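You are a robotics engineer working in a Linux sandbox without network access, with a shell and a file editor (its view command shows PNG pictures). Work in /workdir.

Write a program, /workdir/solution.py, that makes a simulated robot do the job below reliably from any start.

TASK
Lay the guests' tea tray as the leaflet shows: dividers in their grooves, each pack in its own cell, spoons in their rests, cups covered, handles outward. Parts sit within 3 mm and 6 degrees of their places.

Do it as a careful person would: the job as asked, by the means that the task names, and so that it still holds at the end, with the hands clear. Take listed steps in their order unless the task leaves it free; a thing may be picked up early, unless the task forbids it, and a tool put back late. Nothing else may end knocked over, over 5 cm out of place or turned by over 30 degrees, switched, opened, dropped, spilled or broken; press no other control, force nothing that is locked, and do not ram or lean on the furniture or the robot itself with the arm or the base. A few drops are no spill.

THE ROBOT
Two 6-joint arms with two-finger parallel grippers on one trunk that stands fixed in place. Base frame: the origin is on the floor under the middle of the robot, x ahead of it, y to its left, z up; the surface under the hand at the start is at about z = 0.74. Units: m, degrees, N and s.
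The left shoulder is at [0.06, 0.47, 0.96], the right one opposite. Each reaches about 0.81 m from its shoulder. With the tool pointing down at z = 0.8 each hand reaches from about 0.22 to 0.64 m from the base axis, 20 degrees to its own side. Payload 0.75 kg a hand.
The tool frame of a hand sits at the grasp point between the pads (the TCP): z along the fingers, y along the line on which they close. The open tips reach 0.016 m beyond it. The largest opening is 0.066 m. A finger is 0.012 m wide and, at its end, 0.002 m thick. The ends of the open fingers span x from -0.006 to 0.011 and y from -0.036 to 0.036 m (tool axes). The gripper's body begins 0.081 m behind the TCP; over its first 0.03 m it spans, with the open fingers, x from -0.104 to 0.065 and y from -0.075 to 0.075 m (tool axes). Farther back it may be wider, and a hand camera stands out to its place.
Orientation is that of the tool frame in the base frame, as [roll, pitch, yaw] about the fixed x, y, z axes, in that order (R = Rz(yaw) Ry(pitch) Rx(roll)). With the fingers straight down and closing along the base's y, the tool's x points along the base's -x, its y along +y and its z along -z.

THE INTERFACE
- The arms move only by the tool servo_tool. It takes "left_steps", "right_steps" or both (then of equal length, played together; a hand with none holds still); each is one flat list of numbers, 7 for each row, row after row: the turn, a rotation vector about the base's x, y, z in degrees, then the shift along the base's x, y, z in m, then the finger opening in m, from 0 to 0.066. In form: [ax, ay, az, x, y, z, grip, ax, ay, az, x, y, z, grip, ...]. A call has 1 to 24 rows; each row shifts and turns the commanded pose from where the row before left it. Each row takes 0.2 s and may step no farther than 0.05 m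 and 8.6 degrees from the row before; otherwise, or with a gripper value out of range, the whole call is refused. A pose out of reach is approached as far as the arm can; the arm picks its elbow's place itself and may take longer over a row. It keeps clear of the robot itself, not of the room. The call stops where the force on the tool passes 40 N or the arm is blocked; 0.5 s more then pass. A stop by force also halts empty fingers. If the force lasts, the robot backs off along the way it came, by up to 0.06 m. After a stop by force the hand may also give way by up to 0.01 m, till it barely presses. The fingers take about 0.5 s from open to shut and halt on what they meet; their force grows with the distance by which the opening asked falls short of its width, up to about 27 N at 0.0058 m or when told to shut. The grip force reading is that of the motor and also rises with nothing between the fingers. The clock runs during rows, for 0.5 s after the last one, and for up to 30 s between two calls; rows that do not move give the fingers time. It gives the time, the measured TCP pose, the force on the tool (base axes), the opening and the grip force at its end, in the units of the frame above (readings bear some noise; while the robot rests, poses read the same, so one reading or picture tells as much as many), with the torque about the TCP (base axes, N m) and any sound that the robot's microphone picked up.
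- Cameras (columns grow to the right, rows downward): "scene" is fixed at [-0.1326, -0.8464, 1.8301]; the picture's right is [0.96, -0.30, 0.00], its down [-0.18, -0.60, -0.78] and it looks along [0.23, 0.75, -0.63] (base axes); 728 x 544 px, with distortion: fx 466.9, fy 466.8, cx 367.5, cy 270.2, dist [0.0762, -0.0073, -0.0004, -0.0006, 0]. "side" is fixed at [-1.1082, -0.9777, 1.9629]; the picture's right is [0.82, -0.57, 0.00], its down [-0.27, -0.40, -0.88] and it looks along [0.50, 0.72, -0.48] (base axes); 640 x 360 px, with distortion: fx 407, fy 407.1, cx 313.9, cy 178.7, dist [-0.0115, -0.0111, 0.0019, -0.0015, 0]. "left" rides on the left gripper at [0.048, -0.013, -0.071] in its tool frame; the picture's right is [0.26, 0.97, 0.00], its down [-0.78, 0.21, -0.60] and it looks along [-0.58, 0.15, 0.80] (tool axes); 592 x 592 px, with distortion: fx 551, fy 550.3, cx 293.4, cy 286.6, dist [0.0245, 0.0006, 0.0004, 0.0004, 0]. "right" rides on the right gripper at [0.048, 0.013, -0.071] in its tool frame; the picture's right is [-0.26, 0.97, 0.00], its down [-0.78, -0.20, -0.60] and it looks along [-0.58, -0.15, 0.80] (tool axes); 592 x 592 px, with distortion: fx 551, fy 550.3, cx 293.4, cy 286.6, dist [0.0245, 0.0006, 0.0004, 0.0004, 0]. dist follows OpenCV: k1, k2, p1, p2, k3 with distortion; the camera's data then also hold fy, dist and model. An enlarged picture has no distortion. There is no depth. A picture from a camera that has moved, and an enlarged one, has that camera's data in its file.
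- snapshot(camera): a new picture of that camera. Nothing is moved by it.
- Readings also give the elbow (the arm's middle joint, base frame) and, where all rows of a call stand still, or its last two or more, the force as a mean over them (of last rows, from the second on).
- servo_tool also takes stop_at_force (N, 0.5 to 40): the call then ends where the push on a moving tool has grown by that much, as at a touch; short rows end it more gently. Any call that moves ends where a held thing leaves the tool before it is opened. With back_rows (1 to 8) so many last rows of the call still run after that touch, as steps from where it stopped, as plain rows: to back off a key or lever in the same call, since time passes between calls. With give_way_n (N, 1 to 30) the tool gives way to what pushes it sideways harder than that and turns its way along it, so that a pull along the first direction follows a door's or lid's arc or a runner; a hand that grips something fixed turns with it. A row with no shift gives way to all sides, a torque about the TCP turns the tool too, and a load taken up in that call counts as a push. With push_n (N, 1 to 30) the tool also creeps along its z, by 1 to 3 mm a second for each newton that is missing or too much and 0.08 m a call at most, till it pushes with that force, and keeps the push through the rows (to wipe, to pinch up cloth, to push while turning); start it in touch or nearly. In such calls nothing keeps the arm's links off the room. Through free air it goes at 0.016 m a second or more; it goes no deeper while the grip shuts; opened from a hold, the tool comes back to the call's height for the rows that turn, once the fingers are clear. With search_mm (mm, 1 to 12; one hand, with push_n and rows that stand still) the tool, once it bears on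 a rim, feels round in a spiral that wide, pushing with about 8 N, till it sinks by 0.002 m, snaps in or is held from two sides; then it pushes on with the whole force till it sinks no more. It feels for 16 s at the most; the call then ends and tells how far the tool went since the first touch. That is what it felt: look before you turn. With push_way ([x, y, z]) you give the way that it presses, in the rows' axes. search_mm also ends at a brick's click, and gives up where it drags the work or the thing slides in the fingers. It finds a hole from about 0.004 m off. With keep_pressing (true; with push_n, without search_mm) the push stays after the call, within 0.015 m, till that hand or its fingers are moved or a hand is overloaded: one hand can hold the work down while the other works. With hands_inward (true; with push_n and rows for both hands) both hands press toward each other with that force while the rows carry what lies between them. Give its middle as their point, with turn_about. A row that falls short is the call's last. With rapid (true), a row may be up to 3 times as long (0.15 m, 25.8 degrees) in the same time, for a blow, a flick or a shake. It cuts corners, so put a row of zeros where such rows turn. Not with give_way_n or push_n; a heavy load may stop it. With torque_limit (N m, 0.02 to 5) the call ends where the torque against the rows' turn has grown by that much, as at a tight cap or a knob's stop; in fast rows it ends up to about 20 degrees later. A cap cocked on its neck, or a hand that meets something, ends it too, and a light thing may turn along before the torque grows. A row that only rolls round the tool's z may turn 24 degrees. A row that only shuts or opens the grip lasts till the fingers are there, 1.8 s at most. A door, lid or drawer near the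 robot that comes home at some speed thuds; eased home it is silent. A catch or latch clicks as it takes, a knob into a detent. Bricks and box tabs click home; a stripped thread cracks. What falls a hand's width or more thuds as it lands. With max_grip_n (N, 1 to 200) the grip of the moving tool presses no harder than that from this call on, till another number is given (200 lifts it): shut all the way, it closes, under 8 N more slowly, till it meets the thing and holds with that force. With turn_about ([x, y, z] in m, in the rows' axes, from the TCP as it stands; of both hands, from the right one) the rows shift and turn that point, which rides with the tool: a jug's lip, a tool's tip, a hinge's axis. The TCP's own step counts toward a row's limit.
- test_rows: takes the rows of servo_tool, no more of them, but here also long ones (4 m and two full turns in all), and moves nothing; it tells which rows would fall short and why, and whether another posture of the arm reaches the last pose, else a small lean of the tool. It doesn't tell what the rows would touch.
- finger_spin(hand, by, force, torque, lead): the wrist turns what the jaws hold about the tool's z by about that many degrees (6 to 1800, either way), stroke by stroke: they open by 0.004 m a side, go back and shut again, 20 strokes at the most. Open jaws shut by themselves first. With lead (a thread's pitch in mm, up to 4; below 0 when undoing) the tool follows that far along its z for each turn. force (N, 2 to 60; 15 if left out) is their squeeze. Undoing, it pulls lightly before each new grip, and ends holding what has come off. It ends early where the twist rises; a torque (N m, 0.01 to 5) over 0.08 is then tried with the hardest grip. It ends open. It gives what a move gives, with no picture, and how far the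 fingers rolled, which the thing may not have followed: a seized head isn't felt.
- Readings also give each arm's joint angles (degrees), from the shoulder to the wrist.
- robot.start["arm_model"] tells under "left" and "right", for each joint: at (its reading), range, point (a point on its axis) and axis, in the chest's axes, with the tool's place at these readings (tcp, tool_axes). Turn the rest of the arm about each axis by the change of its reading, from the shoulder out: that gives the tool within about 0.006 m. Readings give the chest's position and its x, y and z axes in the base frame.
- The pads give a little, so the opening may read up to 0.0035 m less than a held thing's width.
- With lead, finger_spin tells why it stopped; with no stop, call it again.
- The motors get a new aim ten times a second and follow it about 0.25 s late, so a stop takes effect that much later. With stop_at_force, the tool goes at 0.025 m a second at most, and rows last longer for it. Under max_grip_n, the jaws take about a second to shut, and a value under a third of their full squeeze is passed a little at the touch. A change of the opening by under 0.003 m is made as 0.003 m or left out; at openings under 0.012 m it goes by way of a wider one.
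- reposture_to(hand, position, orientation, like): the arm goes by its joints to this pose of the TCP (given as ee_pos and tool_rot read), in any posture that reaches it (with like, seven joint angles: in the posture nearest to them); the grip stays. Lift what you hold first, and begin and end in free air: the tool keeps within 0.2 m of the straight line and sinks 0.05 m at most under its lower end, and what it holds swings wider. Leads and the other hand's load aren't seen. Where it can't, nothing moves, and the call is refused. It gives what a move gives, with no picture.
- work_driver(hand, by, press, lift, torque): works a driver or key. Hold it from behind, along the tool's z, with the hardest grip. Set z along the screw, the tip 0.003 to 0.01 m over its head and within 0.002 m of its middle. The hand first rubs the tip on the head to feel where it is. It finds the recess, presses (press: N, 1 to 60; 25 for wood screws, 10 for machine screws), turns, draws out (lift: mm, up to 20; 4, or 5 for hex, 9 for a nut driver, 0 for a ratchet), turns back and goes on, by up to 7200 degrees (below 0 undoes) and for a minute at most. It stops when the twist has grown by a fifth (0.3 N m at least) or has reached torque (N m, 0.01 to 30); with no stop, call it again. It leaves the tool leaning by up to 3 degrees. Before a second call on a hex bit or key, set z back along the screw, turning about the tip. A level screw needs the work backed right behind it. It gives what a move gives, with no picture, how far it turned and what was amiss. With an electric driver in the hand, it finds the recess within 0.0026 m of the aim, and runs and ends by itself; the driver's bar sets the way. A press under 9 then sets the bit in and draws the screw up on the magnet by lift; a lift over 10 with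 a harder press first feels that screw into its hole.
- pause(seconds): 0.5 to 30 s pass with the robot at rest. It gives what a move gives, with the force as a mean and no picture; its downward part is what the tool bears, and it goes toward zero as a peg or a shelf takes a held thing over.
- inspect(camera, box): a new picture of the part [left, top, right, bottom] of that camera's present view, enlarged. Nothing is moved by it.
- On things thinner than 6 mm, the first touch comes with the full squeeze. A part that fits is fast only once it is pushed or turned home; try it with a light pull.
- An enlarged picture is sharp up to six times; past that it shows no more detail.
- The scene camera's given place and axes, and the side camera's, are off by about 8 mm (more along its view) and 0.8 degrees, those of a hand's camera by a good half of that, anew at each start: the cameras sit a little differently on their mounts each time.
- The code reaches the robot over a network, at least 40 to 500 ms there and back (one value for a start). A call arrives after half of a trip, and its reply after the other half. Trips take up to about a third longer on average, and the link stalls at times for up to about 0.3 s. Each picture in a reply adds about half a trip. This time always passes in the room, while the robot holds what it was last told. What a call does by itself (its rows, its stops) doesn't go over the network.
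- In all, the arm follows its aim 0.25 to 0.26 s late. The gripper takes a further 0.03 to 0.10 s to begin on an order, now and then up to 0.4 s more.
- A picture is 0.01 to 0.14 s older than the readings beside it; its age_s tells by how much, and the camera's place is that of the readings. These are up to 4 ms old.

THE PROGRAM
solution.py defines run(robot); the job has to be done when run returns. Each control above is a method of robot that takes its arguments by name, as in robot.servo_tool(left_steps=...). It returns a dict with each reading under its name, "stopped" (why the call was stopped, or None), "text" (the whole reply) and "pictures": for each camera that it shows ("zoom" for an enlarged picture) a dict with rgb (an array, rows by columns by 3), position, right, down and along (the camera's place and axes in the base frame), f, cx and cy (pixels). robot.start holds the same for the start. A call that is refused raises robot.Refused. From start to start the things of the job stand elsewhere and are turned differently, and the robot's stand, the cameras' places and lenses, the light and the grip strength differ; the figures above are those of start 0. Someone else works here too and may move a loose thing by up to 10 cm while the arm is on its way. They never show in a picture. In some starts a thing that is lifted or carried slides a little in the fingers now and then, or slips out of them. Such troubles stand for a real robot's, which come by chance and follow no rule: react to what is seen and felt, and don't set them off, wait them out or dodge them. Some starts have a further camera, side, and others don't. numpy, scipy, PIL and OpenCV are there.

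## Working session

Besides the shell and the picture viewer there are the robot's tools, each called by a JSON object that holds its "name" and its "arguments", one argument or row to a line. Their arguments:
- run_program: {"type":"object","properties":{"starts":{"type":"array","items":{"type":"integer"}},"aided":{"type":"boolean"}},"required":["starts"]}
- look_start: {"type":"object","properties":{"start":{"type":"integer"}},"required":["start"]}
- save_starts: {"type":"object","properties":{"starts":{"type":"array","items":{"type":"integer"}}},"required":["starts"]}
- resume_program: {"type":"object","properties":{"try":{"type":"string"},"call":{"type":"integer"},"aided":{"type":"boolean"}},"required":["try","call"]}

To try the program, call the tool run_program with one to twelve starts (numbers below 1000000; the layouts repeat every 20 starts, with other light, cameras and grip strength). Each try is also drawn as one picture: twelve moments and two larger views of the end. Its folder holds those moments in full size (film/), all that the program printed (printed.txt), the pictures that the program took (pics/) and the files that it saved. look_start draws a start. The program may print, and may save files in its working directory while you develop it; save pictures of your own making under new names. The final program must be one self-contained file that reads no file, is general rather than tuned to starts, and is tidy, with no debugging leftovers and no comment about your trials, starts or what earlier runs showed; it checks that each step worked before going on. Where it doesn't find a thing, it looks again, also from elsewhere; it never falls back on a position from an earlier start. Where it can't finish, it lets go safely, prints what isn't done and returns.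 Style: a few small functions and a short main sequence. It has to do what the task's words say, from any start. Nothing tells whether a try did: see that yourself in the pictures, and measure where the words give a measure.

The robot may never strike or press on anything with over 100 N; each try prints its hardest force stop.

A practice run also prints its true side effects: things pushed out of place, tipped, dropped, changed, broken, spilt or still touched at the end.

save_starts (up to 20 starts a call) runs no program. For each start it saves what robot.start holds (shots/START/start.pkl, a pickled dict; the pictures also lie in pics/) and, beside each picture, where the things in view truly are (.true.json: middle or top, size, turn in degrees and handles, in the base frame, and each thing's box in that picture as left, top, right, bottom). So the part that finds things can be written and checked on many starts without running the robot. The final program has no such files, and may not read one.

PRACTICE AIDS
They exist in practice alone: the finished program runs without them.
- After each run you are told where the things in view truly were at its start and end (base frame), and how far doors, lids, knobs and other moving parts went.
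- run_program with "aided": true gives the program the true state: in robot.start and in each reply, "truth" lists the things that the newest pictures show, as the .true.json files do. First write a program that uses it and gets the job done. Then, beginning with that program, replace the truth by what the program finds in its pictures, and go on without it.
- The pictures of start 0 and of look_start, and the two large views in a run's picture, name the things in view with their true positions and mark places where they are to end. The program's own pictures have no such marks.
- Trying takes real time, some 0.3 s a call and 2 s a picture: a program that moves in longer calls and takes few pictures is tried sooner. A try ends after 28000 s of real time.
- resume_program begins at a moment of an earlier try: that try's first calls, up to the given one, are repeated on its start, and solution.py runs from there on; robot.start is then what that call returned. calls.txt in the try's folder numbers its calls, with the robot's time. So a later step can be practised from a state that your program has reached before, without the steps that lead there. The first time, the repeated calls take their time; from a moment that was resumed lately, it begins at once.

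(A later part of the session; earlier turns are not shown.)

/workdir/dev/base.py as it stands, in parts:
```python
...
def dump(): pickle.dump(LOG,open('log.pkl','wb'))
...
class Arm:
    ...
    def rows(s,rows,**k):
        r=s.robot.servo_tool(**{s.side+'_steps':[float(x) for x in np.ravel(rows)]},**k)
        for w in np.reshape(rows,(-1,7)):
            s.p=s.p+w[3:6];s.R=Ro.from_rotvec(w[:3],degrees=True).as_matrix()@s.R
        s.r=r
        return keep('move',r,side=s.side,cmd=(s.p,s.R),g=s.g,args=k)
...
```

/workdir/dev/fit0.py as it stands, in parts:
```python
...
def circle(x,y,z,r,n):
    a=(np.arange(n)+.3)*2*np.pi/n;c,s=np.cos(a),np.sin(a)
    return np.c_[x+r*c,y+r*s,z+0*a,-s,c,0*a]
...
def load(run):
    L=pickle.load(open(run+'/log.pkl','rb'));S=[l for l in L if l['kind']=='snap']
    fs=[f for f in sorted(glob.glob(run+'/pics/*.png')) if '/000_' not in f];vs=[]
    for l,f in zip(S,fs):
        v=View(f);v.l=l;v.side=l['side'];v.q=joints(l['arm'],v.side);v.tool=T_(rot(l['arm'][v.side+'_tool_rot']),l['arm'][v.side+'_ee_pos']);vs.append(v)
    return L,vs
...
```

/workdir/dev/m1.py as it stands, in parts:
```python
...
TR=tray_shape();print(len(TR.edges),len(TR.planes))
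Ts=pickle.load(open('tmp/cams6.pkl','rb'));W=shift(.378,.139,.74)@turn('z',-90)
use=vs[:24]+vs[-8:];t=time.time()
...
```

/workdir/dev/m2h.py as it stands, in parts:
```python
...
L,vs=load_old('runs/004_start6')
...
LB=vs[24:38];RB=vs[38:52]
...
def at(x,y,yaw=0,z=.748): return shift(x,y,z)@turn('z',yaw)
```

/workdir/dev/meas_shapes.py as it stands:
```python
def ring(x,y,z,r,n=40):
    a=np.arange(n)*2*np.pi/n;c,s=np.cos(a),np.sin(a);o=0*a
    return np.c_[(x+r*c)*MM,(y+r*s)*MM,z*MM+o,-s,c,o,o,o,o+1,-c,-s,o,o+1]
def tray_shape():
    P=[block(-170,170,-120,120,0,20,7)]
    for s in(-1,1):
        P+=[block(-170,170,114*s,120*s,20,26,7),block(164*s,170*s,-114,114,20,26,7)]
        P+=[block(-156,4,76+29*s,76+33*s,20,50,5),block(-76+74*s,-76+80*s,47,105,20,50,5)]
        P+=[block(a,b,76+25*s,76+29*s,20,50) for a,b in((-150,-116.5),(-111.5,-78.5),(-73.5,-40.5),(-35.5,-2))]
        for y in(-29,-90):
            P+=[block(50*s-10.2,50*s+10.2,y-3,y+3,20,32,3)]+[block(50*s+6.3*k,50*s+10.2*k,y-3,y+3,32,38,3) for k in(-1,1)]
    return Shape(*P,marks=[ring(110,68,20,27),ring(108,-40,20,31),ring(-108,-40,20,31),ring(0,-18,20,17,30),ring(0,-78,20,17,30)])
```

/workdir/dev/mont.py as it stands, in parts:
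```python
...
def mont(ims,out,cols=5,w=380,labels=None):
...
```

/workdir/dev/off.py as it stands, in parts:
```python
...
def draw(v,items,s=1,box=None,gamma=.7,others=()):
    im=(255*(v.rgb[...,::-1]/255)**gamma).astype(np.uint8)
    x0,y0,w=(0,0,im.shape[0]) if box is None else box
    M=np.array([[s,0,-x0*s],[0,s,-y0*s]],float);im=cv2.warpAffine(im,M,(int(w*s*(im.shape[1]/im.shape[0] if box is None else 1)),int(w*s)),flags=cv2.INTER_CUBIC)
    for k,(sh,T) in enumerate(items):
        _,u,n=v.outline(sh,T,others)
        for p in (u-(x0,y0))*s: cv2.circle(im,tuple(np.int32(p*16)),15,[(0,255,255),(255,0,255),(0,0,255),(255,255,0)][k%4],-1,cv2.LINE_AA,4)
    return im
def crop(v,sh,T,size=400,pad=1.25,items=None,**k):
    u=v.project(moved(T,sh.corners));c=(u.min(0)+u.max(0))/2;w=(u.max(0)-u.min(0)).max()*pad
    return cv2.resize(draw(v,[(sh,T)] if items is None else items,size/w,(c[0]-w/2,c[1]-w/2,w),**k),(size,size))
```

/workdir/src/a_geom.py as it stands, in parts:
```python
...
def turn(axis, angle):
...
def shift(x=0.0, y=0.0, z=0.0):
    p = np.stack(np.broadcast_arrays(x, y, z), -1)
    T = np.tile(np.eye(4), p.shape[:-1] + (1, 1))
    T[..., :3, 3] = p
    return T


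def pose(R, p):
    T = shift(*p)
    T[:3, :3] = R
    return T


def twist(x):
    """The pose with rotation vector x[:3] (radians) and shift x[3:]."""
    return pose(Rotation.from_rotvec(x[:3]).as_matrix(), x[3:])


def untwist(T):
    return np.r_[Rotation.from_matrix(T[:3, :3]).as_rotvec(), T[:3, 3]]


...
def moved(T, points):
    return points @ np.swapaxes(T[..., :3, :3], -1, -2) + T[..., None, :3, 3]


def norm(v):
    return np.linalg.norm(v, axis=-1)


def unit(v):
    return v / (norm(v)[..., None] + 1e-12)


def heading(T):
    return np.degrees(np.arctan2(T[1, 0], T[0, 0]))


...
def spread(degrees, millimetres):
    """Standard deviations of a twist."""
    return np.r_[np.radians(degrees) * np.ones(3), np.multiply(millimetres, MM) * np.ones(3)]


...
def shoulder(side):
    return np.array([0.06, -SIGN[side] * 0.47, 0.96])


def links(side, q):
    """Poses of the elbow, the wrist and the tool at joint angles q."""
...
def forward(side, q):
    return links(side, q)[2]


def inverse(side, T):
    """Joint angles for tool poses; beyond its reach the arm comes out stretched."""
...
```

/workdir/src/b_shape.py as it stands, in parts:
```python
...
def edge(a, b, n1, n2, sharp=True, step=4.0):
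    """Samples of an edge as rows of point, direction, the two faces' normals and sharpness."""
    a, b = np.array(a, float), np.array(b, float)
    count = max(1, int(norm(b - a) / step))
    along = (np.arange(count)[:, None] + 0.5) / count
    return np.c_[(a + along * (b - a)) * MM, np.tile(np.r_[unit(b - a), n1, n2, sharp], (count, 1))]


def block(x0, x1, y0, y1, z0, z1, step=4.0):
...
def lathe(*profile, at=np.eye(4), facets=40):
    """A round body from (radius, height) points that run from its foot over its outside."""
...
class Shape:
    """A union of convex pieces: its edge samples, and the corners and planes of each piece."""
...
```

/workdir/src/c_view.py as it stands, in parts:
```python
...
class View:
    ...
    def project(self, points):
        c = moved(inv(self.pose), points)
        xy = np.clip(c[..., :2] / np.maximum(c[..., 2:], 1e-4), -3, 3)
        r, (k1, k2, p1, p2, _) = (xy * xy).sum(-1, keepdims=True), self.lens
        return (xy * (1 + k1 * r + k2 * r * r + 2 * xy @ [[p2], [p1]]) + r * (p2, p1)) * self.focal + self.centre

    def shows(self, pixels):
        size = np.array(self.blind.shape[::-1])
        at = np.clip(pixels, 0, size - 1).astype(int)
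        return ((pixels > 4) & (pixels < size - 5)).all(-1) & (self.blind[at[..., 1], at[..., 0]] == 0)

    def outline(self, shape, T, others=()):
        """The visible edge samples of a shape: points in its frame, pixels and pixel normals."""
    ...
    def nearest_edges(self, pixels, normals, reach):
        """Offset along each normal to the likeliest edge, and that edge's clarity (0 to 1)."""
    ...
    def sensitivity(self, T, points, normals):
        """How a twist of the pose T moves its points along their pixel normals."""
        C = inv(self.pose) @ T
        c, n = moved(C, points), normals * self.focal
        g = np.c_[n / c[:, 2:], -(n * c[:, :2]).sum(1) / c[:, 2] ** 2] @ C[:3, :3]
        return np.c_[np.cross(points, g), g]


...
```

View /workdir/tmp/m.png

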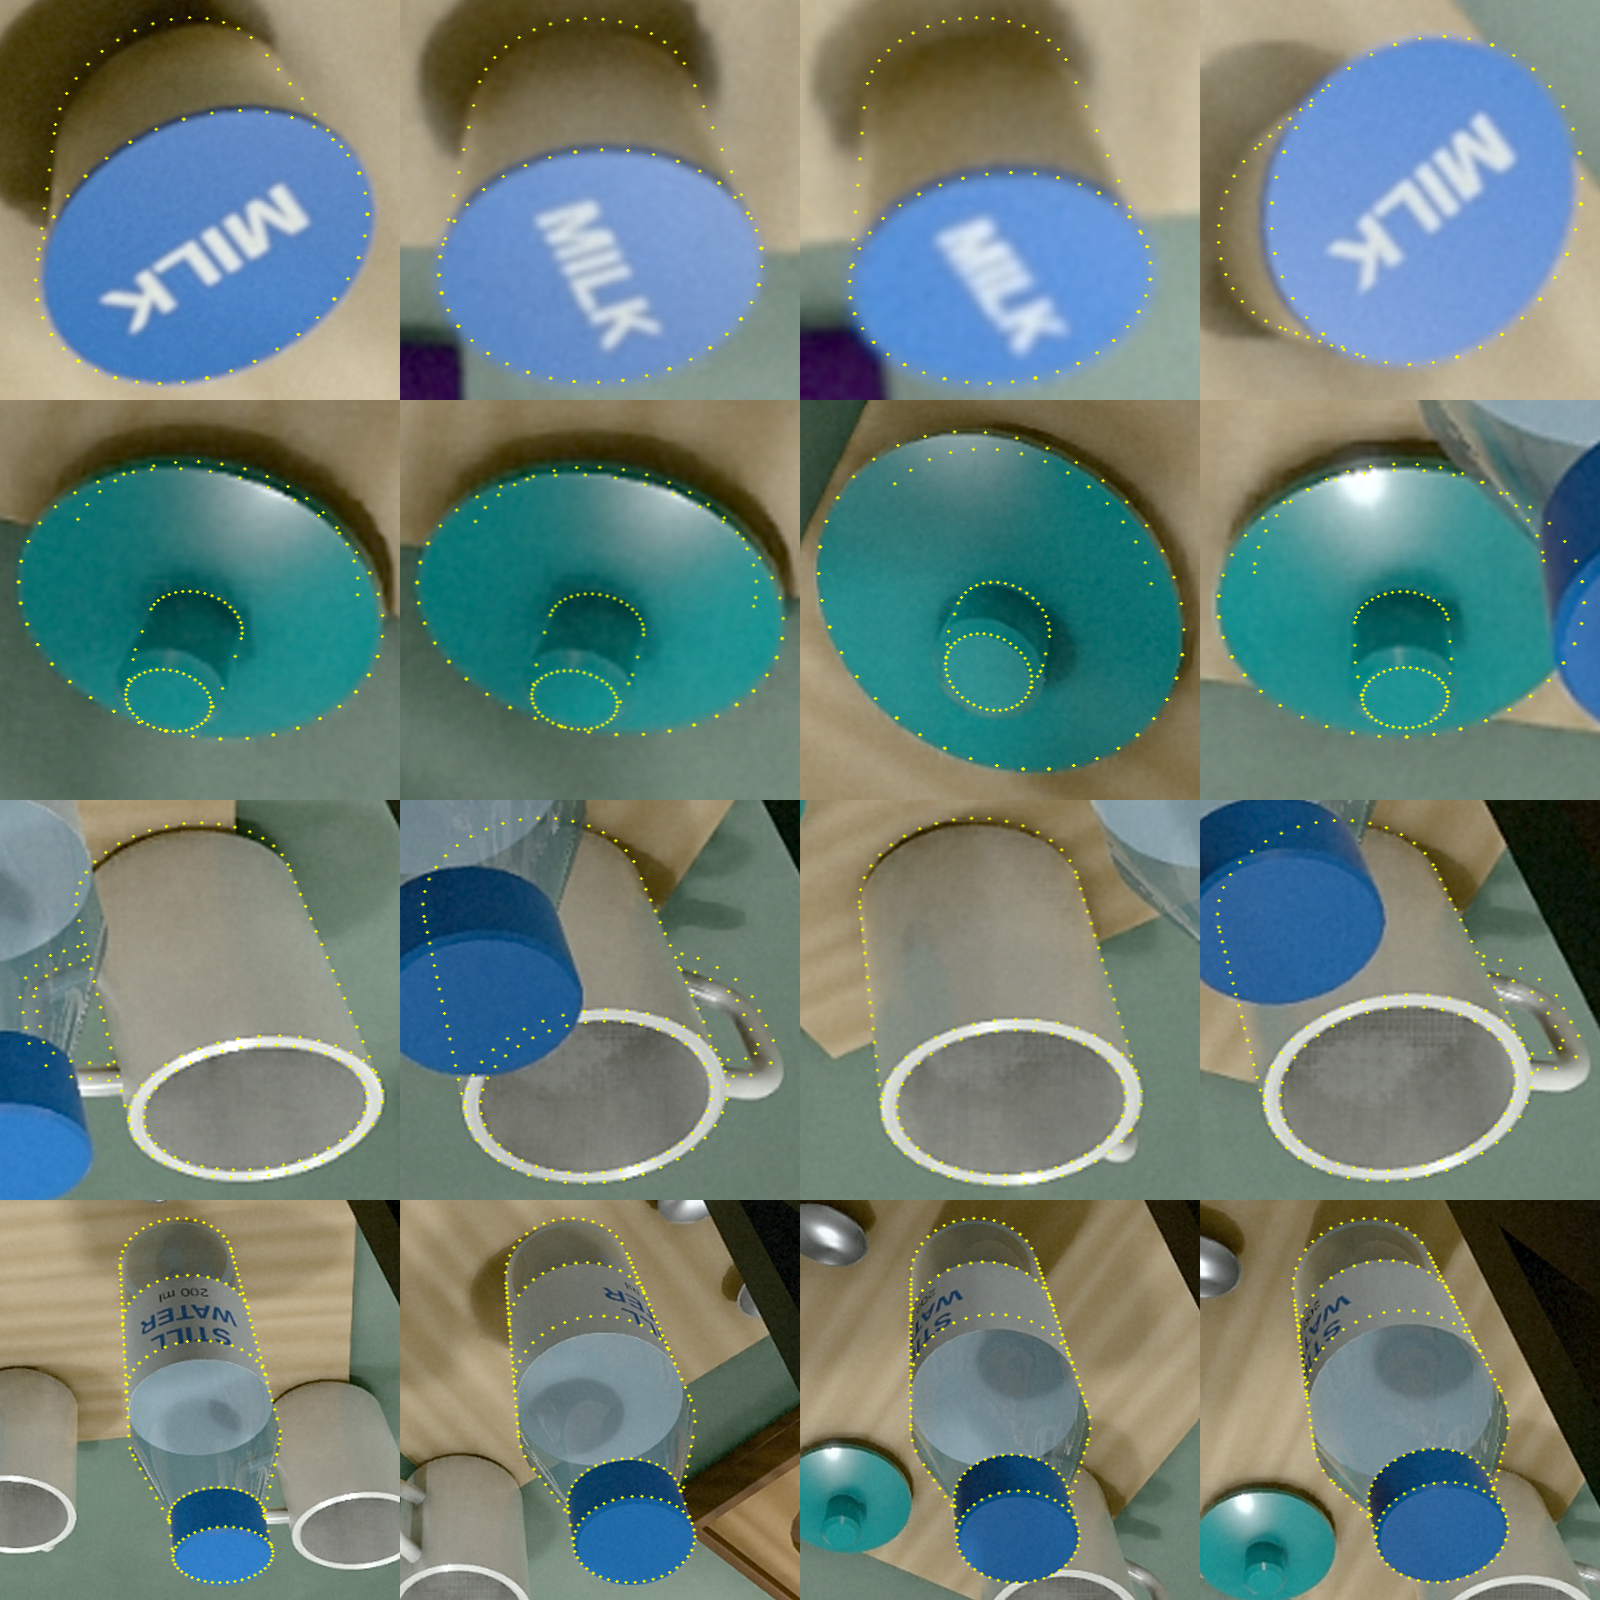

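```bash
cd /workdir && rm -f tmp/m.png && cat > dev/m4.py <<'E'
from m2h import *
def ortho(v,T,z,x0,x1,y0,y1,res):
    X,Y=np.meshgrid(np.arange(x0,x1,res),np.arange(y1,y0,-res));u=v.project(moved(T,np.c_[X.ravel(),Y.ravel(),0*X.ravel()+z]*MM)).reshape(*X.shape,2)
    im=cv2.remap(v.rgb[...,::-1].copy(),u.astype(np.float32),None,cv2.INTER_CUBIC)
    for x in range(x0,x1,20):
        for y in range(y0+20,y1,20): cv2.circle(im,(int((x-x0)/res),int((y1-y)/res)),1 if x%100 or y%100 else 3,(0,0,255),-1)
    return im
if __name__=='__main__':
  T=at(.418,.458,-93)
  V={v.name:v for v in vs}
  ims=[ortho(V[n],T,z,-140,160,-180,160,.6) for n,z in(('083_left',0),('096_left',15),('100_left',0))]
  T=at(.342,-.1255,-97)
  ims+=[ortho(V[n],T,z,-80,220,-100,240,.6) for n,z in(('132_right',14),('119_right',0),('128_right',0))]
  cv2.imwrite('tmp/m.png',np.vstack([np.hstack(ims[:3]),np.hstack(ims[3:])]))
E
python dev/m4.py
```

```text
(no output)
```

View /workdir/tmp/m.png

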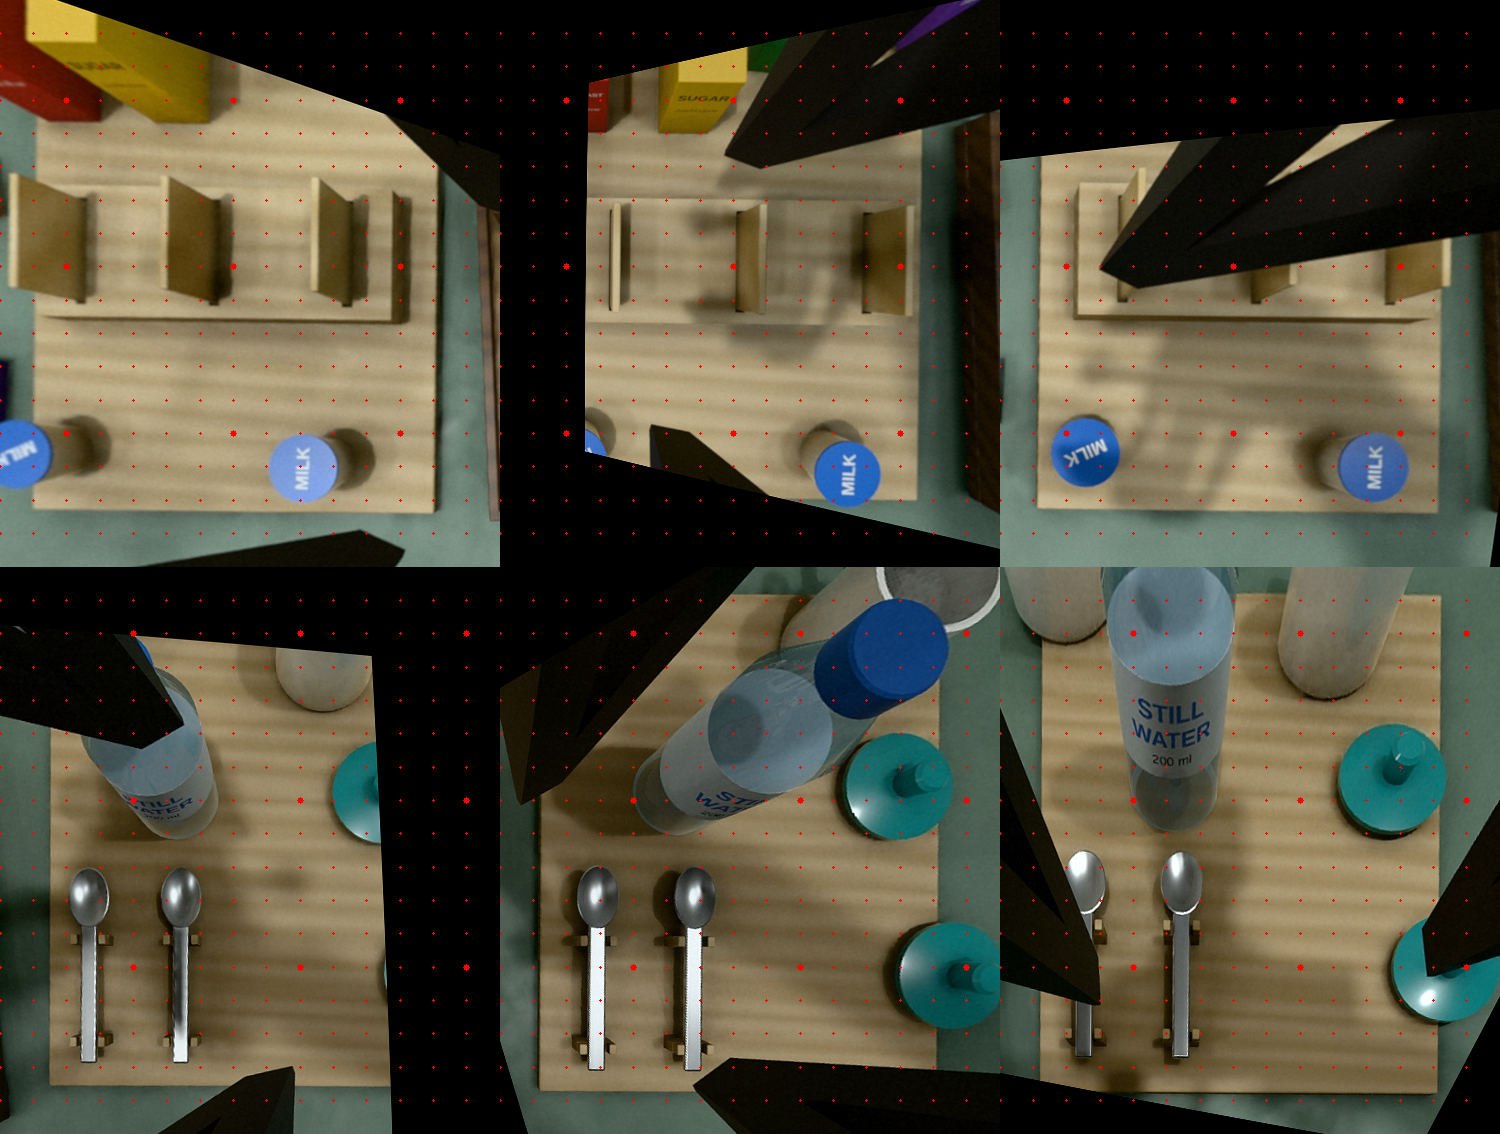

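```bash
cd /workdir && rm -f tmp/m.png && cat >> dev/m2h.py <<'E'
from scipy.spatial import cKDTree
def G(p): return type('o',(),p)
def bundle(items,views,reaches=(6,5,4,3,2,2,1.5,1.5,1,1,1,1),cs=spread(.5,3)):
    """items: dict(make,P,free,poses,pf). updates view poses too"""
    P0={v.name:v.pose.copy() for v in views}
    for reach in reaches:
        o=0
        for it in items:
            it['sh']=sh=it['make'](it['P']);it['o']=o;o+=len(it['free'])+6*len(it['poses']);it['DD']=[];it['tree']=cKDTree(sh.edges[:,:3])
            for k in it['free']:
                d=it['make']({**it['P'],k:it['P'][k]+.002});ds,j=cKDTree(d.edges[:,:3]).query(sh.edges[:,:3]);it['DD'].append((d.edges[j,:3]-sh.edges[:,:3])*(ds<1e-5)[:,None]/.002)
        N=o+6*len(views);rows=[];OO=[];CC=[]
        allb=[(it['sh'],T,.0) for it in items for T in it['poses']]
        for vi,v in enumerate(views):
            for it in items:
                K=len(it['free'])
                for i,T in enumerate(it['poses']):
                    pts,u,n=v.outline(it['sh'],T,[(a,b,-.0004) for a,b,_ in allb if b is not T])
                    if not len(pts): continue
                    j=it['tree'].query(pts)[1];S=v.sensitivity(T,pts,n);of,c=v.nearest_edges(u,n,reach)
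                    J=np.zeros((len(pts),N),np.float32);b=it['o'];J[:,b+K+6*i:b+K+6*i+6]=S
                    for k,d in enumerate(it['DD']): J[:,b+k]=(S[:,3:]*d[j]).sum(1)
                    J[:,o+6*vi:o+6*vi+6]=-v.sensitivity(v.pose,moved(inv(v.pose)@T,pts),n)
                    rows.append(J);OO.append(of);CC.append(c)
        J=np.vstack(rows).astype(float);of=np.hstack(OO);c=np.hstack(CC);x=np.zeros(N)
        pr=np.hstack([np.r_[np.full(len(it['free']),3.),np.tile(it.get('pf',spread([.01,.01,5],[3,3,.01])),len(it['poses']))] for it in items]+[cs]*len(views))**-2.
        x0=np.r_[np.zeros(o),np.hstack([untwist(inv(P0[v.name])@v.pose) for v in views])]
        for _ in range(4):
            r=of-J@x;w=c/(1+(r/(.8*reach))**2)**2/reach**2;H=J.T@(J*w[:,None])+np.diag(pr);x=np.linalg.solve(H,J.T@(w*of)-pr*x0)
        for it in items:
            b=it['o'];K=len(it['free'])
            for k,n in enumerate(it['free']): it['P'][n]+=x[b+k]
            it['poses']=[T@twist(x[b+K+6*i:b+K+6*i+6]) for i,T in enumerate(it['poses'])]
        for vi,v in enumerate(views): v.pose=v.pose@twist(x[o+6*vi:o+6*vi+6])
    Cv=np.linalg.inv(H);sd=np.sqrt(np.diag(Cv));print('score',(c*np.exp(-.5*r*r)).mean())
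    for vi,v in enumerate(views): v.H=H[o+6*vi:o+6*vi+6,o+6*vi:o+6*vi+6]
    for it in items:
        it['sh']=it['make'](it['P'])
        print(it['make'].__name__,' '.join(f"{k}={it['P'][k]:.2f}({sd[it['o']+i]:.2f})" for i,k in enumerate(it['free'])),' '.join(f'[{T[0,3]*1e3:.1f} {T[1,3]*1e3:.1f} {T[2,3]*1e3:.1f} {heading(T):.1f}]' for T in it['poses']))
def item(make,P,poses,fixed=(),**k): return dict(make=make,P=P,free=[p for p in P if p not in fixed],poses=poses,**k)
E
cat > dev/m5.py <<'E'
from m2h import *
def milk(p): g=G(p);return Shape(lathe((0,0),(g.r0,0),(g.r1,g.z0),(0,g.z0)),lathe((0,g.z0),(g.r,g.z0),(g.r,g.z1),(0,g.z1)))
def rack(p):
    g=G(p);P=[block(-g.bx,g.bx,g.by0,g.by1,-8,0,8),block(-g.x,g.x,-g.y,g.y,0,g.h,5)]
    return Shape(*P,marks=[edge((x-g.sw,s*g.sl,g.h),(x+g.sw,s*g.sl,g.h),(0,0,1),(0,0,1),step=2) for x in(-75,0,75) for s in(-1,1)])
def divider(p): g=G(p);return Shape(block(-g.x,g.x,-g.y,g.y,0,g.h))
def pack(p): g=G(p);return Shape(block(-g.x,g.x,-g.y,g.y,0,g.h))
def tray(p): return TR
TR=tray_shape()
Ts=pickle.load(open('tmp/cams6.pkl','rb'));W=shift(.378,.139,.74)@turn('z',-90)
I=[item(milk,dict(r0=13.6,r1=17.1,z0=26.5,r=18.5,z1=27.3),[at(.296,.406),at(.312,.56)]),
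 item(rack,dict(bx=120,by0=-148,by1=152,x=95,y=37,h=18,sw=2.5,sl=30),[at(.420,.456,-93)]),
 item(divider,dict(x=2,y=28.5,h=48),[at(.425,.530,-93),at(.420,.456,-93),at(.416,.381,-93)],fixed='h'),
 item(pack,dict(x=16,y=24,h=66),[at(.553,.415,-9),at(.531,.545,-93),at(.527,.481,-93)],fixed='xyh'),
 item(tray,{},[W],pf=spread(.001,.001))]
V=vs[:38]
for v in vs[:24]: v.pose=W@Ts[v.name]
bundle(I,V)
pickle.dump({v.name:(v.pose,v.H) for v in V},open('tmp/left6.pkl','wb'))
items=[(it['sh'],T) for it in I for T in it['poses']]
mont([draw(v,items,others=[(a,b,-.0004) for a,b in items],s=1.3) for v in (LB[4],LB[7],LB[9],LB[11])],'tmp/m.png',2,770)
E
time python dev/m5.py
```

```text
score 0.7047241075329652
milk r0=13.92(0.06) r1=18.52(0.09) z0=27.54(0.08) r=18.56(0.10) z1=27.64(0.95) [292.6 407.0 748.0 4.3] [307.0 562.1 748.0 -0.4]
rack bx=120.14(0.06) by0=-150.17(0.08) by1=150.15(0.11) x=100.19(0.06) y=37.04(0.02) h=15.90(0.05) sw=2.38(2.99) sl=30.09(0.05) [416.0 458.6 748.0 -93.1]
divider x=1.84(0.02) y=28.28(0.03) [420.0 533.9 748.0 -93.0] [416.0 458.7 748.0 -92.9] [412.0 383.5 748.0 -93.0]
pack  [549.7 418.4 748.0 -8.7] [526.7 549.5 748.0 -93.2] [523.1 485.4 748.0 -93.0]
tray  [378.0 139.0 740.0 -90.0]
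real	0m12.230s
user	0m18.135s
sys	0m0.675s
```

View /workdir/tmp/m.png

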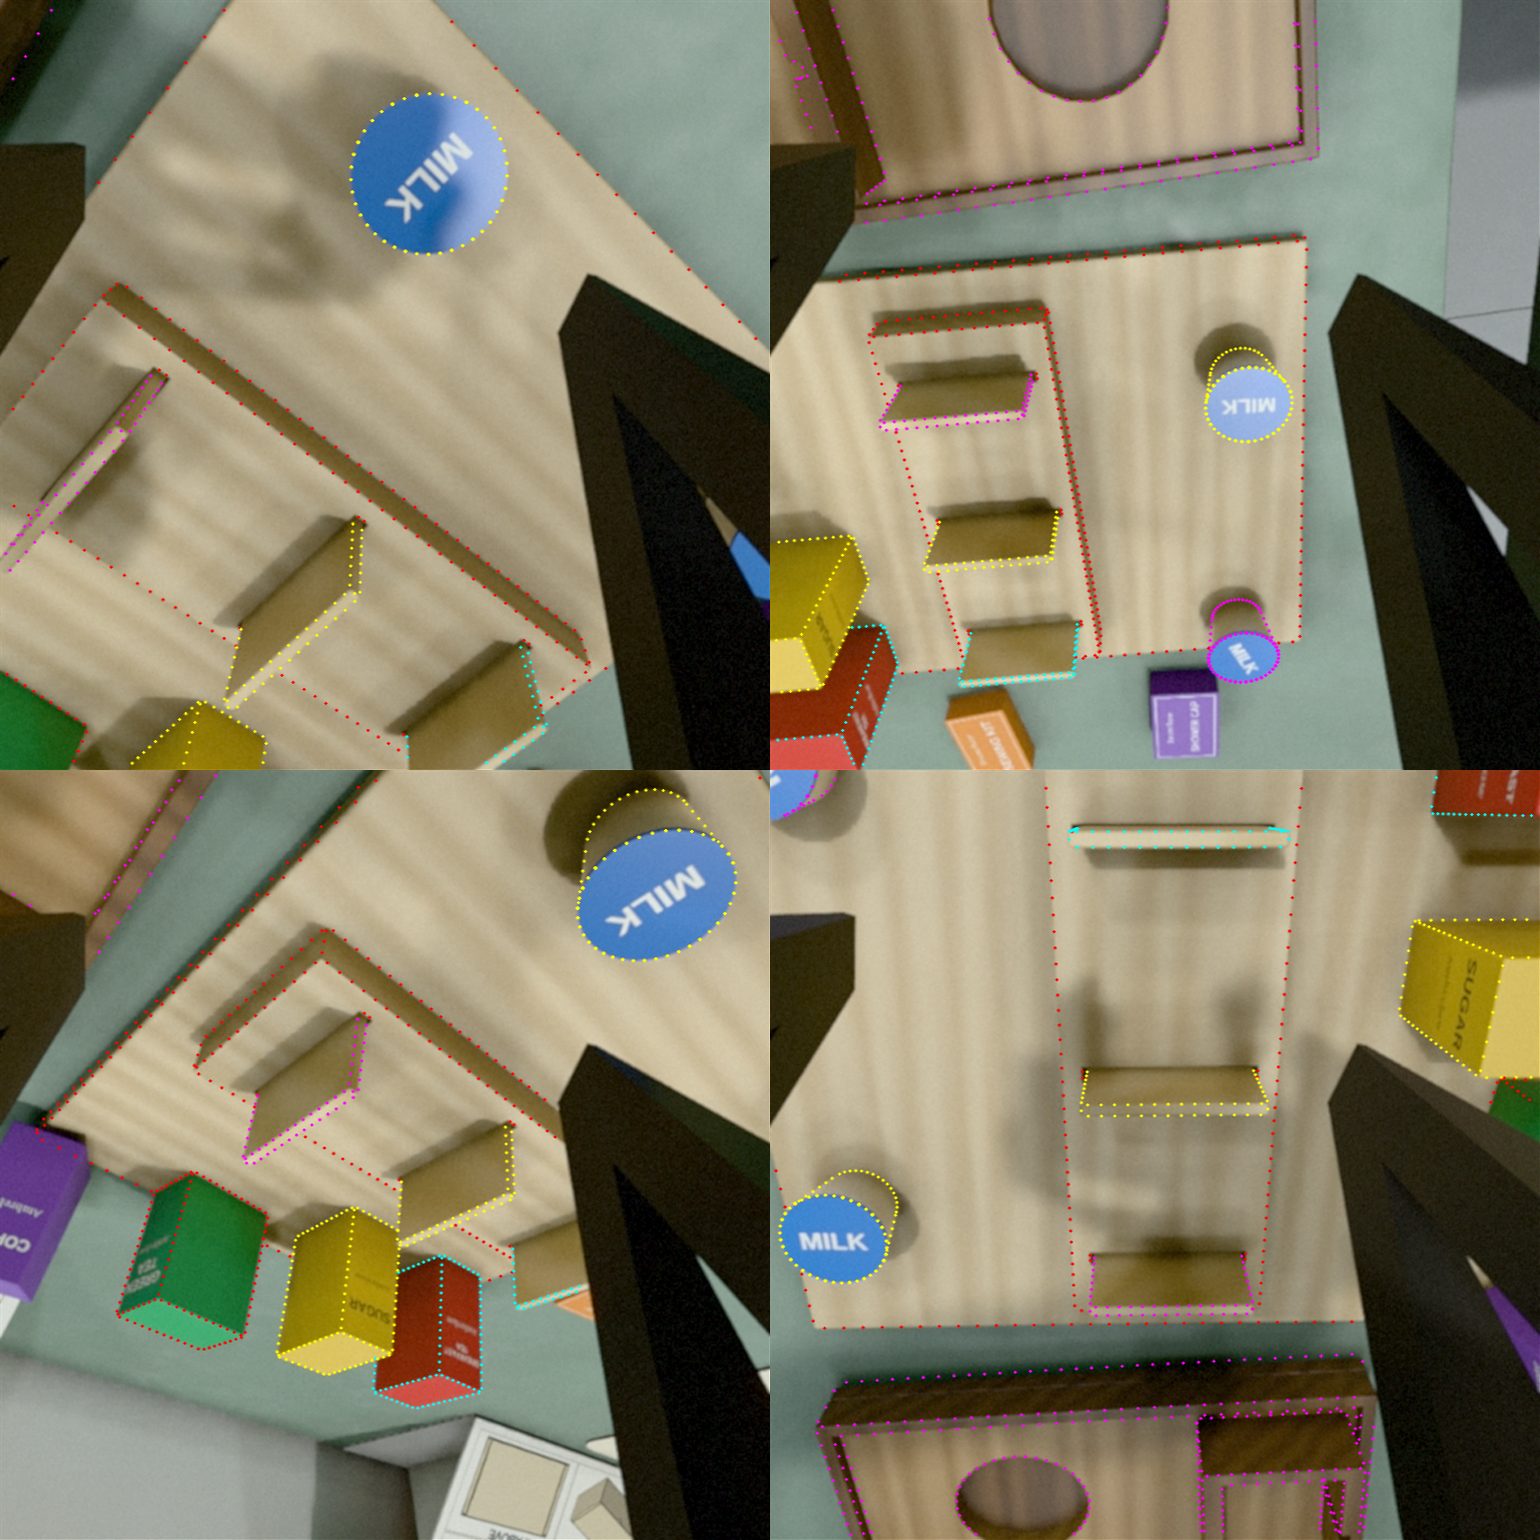

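```bash
cd /workdir && cat > dev/m6.py <<'E'
from m2h import *
D=pickle.load(open('tmp/left6.pkl','rb'));V=vs[:38]
for i,l in enumerate(L):
    if l['kind']=='snap': l['qc']=inverse(L[i-1]['side'],pose(L[i-1]['cmd'][1],L[i-1]['cmd'][0]))
for v in V:
    v.q=q=inverse(v.side,v.tool);e,w,t=links(v.side,q);S=shoulder(v.side)
    def pe(q):
        e,w,t=links(v.side,q);return .8*e[2,3]+.9*w[2,3]+.9*(t[2,3]-.1*t[2,2])
    v.tq=np.array([(pe(q+d)-pe(q))/np.radians(.01) for d in np.eye(6)*.01])*-9.81
    C=np.linalg.inv(D[v.name][1])+np.diag(spread(.05,.15)**2);v.W=np.linalg.cholesky(np.linalg.inv(C)).T
def cam(v,x,m):
    q=v.q;dq=x[:6]+('g' in m)*x[18:24]*v.tq*.3+('b' in m)*x[24:30]*np.sign(v.l['qc']-q)*.2+('s' in m)*x[30:36]*q/100+('e' in m)*(x[36:42]*np.sin(np.radians(q))+x[42:48]*np.cos(np.radians(q)))*.5
    return forward(v.side,q+dq)@inv(forward(v.side,q))@v.read@twist(x[6:12]*spread(1,1))
def errs(x,m):
    c=shift(.378,.139,.74);Wx=c@twist(x[12:18]*spread(1,1))@inv(c)
    return [untwist(inv(cam(v,x,m))@Wx@D[v.name][0]) for v in V]
def res(x,m):
    return np.r_[np.hstack([v.W@e for v,e in zip(V,errs(x,m))]),x[:12]/[2,2,2,2,2,4,.4,.4,.4,4,4,4],x[12:18]/([1,1,2,9,9,3] if 't' in m else [.01,.01,2,9,9,.1]),x[18:]]
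for m in('','t','g','b','s','e','gb','gbt','gbe','gbse'):
    r=least_squares(res,np.zeros(48),args=(m,),loss='soft_l1');E=np.array(errs(r.x,m));E2=E[:,3:]+np.cross(E[:,:3],[0,0,.2])
    print(m,round(r.cost),np.degrees(np.sqrt((E[:,:3]**2).mean(0))),1e3*np.sqrt((E2**2).mean(0)),1e3*abs(E2).max(0))
    if m in('','t','g','gb','gbe'): print(r.x.reshape(-1,6).round(2)[abs(r.x.reshape(-1,6)).max(1)>.005].tolist())
E
time python dev/m6.py
```

```text
 174 [0.084 0.091 0.059] [0.279 0.326 0.364] [0.649 0.685 0.937]
[[0.01, -0.1, -0.29, 1.47, -0.91, -5.53], [0.17, -0.1, -0.1, 6.39, 1.76, 2.69], [0.11, -0.39, -0.9, 2.64, -3.42, 0.22]]
t 107 [0.076 0.081 0.052] [0.255 0.193 0.384] [0.615 0.403 1.082]
[[-0.18, -0.34, -0.3, 1.44, -0.85, -5.49], [0.15, -0.11, -0.08, 6.42, 1.97, 2.28], [0.05, -0.58, -0.7, 4.36, -2.41, 2.55]]
g 160 [0.085 0.102 0.063] [0.245 0.256 0.333] [0.472 0.563 0.798]
[[0.01, 0.06, -0.13, 1.52, -0.9, -5.58], [0.17, -0.08, -0.11, 6.39, 1.69, 2.81], [0.06, -0.37, -0.9, 2.69, -3.72, 0.08], [0.0, -0.05, -0.15, 0.2, 0.58, 0.0]]
b 169 [0.081 0.089 0.062] [0.261 0.279 0.365] [0.79  0.552 0.986]
s 151 [0.085 0.114 0.048] [0.209 0.255 0.347] [0.397 0.495 0.843]
e 147 [0.086 0.112 0.055] [0.202 0.216 0.341] [0.385 0.461 0.827]
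gb 154 [0.084 0.099 0.067] [0.23  0.231 0.325] [0.576 0.491 0.731]
[[-0.0, 0.06, -0.05, 1.55, -0.86, -5.58], [0.16, -0.09, -0.09, 6.48, 1.61, 2.85], [0.06, -0.36, -0.89, 2.66, -3.73, 0.08], [-0.0, -0.05, -0.22, 0.18, 0.83, -0.0], [0.07, -0.01, 0.09, 0.04, 0.16, 0.06]]
gbt 97 [0.072 0.08  0.052] [0.219 0.168 0.351] [0.628 0.336 0.799]
gbe 139 [0.084 0.106 0.054] [0.186 0.209 0.328] [0.456 0.437 0.751]
[[-0.19, 0.69, -0.78, 1.46, -1.0, -5.54], [0.14, -0.1, -0.07, 6.47, 1.7, 2.78], [0.04, -0.36, -0.96, 2.71, -4.65, 0.07], [-0.0, -0.21, 0.2, 0.29, 0.36, 0.0], [0.05, -0.01, 0.08, 0.03, 0.2, -0.02], [0.08, 0.76, -0.0, 0.05, 0.27, -0.03], [0.62, -0.46, -0.37, 0.23, 0.08, -0.02]]
gbse 138 [0.083 0.107 0.053] [0.187 0.209 0.326] [0.465 0.436 0.761]
real	1m57.848s
user	2m16.822s
sys	0m0.140s
```

```bash
cd /workdir && rm -f tmp/m.png && cat > dev/m7.py <<'E'
from m2h import *
def rod(a,b,r):
    a,b=np.array(a,float),np.array(b,float);d=b-a;l=norm(d)
    return lathe((0,0),(r,0),(r,l),(0,l),at=shift(*a*MM)@turn('y',np.degrees(np.arctan2(d[0],d[2]))),facets=12)
def smooth(piece): e,c=piece;return e[e[:,12]==0],c
def cover(p): g=G(p);return Shape(lathe((0,0),(25,0),(25,5.5),(0,5.5)),lathe((0,g.z0),(g.r,g.z0),(g.r,g.z1),(g.k,g.z2),(0,g.z2)),lathe((0,g.z2),(g.k,g.z2),(g.k,g.z3),(g.k2,g.z4),(0,g.z4)))
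def cup(p):
    g=G(p);H=[(30,0,g.a0),(g.b,0,g.b0),(g.c,0,g.c0),(g.c2,0,g.c1),(g.b2,0,g.b1),(30,0,g.a1)]
    return Shape(lathe((0,0),(g.r,0),(g.r,g.h),(0,g.h)),*[smooth(rod(a,b,g.t)) for a,b in zip(H,H[1:])],marks=[ring(0,0,g.h,g.ri)])
def paint(r,z):
    e=ring(0,0,z,r);e[:,6:9]=e[:,9:12]=-e[:,9:12];return e
def bottle(p): g=G(p);return Shape(lathe((0,0),(g.r,0),(g.r,g.z1),(g.n,g.z2),(0,g.z2)),lathe((0,g.c0),(g.c,g.c0),(g.c,g.c1),(0,g.c1)),marks=[paint(g.r,g.l0),paint(g.r,g.l1)])
def spoon(p):
    g=G(p);return Shape(block(-g.x,g.x,-g.y0,g.y1,g.z0,g.z1),lathe((0,g.b0),(g.r*.5,g.b0),(g.r,g.b1),(0,g.b1),at=shift(0,g.by*MM)@np.diag([1,g.ry/g.r,1,1])))
def board(p):
    g=G(p);P=[block(-120,120,-150,150,-8,0,8)]
    for x in(g.x0,g.x1):
        for y in(g.y0,g.y1):
            P+=[block(x-g.o,x+g.o,y-g.t,y+g.t,0,g.s,3)]+[block(x+g.i*k,x+g.o*k,y-g.t,y+g.t,g.s,g.h,3) for k in(-1,1)]
    return Shape(*P)
def tray(p): return TR
TR=tray_shape();c=at(.342,-.127,-97);Bd=c@shift(.065,.075)
I=[item(cover,dict(z0=6,r=31,z1=8.5,k=8,z2=12.5,z3=26,k2=7,z4=28.8),[at(.429,-.289),at(.316,-.306)]),
 item(cup,dict(r=30,h=66,ri=26.5,a0=19,b=43,b0=22,c=49.5,c0=30,c2=49.5,c1=50,b2=43,b1=57,a1=58,t=3.5),[at(.568,-.112,-98),at(.515,-.264,4.5)],fixed=['t']),
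 item(bottle,dict(r=26,z1=98,n=14,z2=124,c0=128,c=15,c1=141,l0=40,l1=86),[at(.443,-.163)]),
 item(spoon,dict(x=5,y0=58,y1=24,z0=11,z1=15,b0=11,b1=15.5,r=12,ry=18,by=40),[c@shift(-.0275),c@shift(.0275)],fixed=['b0','y1','z0','y0']),
 item(board,dict(x0=-92.5,x1=-37.5,y0=-119,y1=-58,o=10.5,i=6.5,t=3,s=11,h=17),[Bd])]
I.append(item(tray,{},[shift(.3793,.1408,.74)@turn('z',-90.66)],pf=spread(.001,.001)))
bundle(I,vs[38:],reaches=(4,4,3,3,2,2,1.5,1.5,1,1,1,1))
ims=[]
for it,n in zip(I[:4],(3,4,1,4)):
    c=[];sh=it['sh']
    for T in it['poses']:
        for v in RB:
            u=v.project(moved(T,sh.corners));d=unit(v.pose[:3,3]-T[:3,3])
            c.append((v.shows(u).mean()**6*(1.3-d[2]**2)*np.ptp(u,axis=0).max(),v,T))
    c.sort(key=lambda a:-a[0])
    ims+=[crop(v,sh,T,400,1.1,items=[(sh,T),(I[4]['sh'],I[4]['poses'][0])]) for _,v,T in c[:2*n:2]]
mont(ims,'tmp/m.png',4,400)
E
time python dev/m7.py
```

```text
score 0.7480983205303056
cover z0=9.52(0.11) r=31.01(0.02) z1=9.51(0.09) k=7.93(0.06) z2=13.43(0.15) z3=21.40(1.98) k2=6.92(0.03) z4=29.73(0.10) [429.3 -286.2 748.0 -0.6] [315.9 -303.9 748.0 4.1]
cup r=30.02(0.03) h=66.68(0.08) ri=26.46(0.03) a0=23.80(0.50) b=41.47(2.79) b0=28.14(1.11) c=47.95(0.29) c0=31.33(0.95) c2=48.16(0.25) c1=50.81(2.20) b2=42.97(2.07) b1=56.58(0.36) a1=56.85(0.39) [567.4 -108.8 748.0 -99.6] [515.5 -260.9 748.0 3.6]
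bottle r=26.15(0.02) z1=100.10(0.20) n=14.91(0.04) z2=128.92(0.11) c0=128.88(2.99) c=14.97(0.02) c1=142.06(0.08) l0=40.50(0.15) l1=85.59(0.13) [443.6 -159.6 748.0 -0.2]
spoon x=4.00(0.02) z1=15.35(0.10) b1=16.00(0.10) r=11.99(0.04) ry=17.46(0.04) by=41.07(0.08) [345.1 -96.4 748.0 -97.4] [338.1 -151.2 748.0 -97.4]
board x0=-90.27(0.05) x1=-35.13(0.05) y0=-120.30(0.06) y1=-59.18(0.06) o=10.35(0.03) i=6.46(0.05) t=2.84(0.03) s=11.17(0.35) h=18.28(0.13) [408.6 -195.6 748.0 -97.3]
tray  [379.3 140.8 740.0 -90.7]
real	0m12.905s
user	0m16.904s
sys	0m0.484s
```

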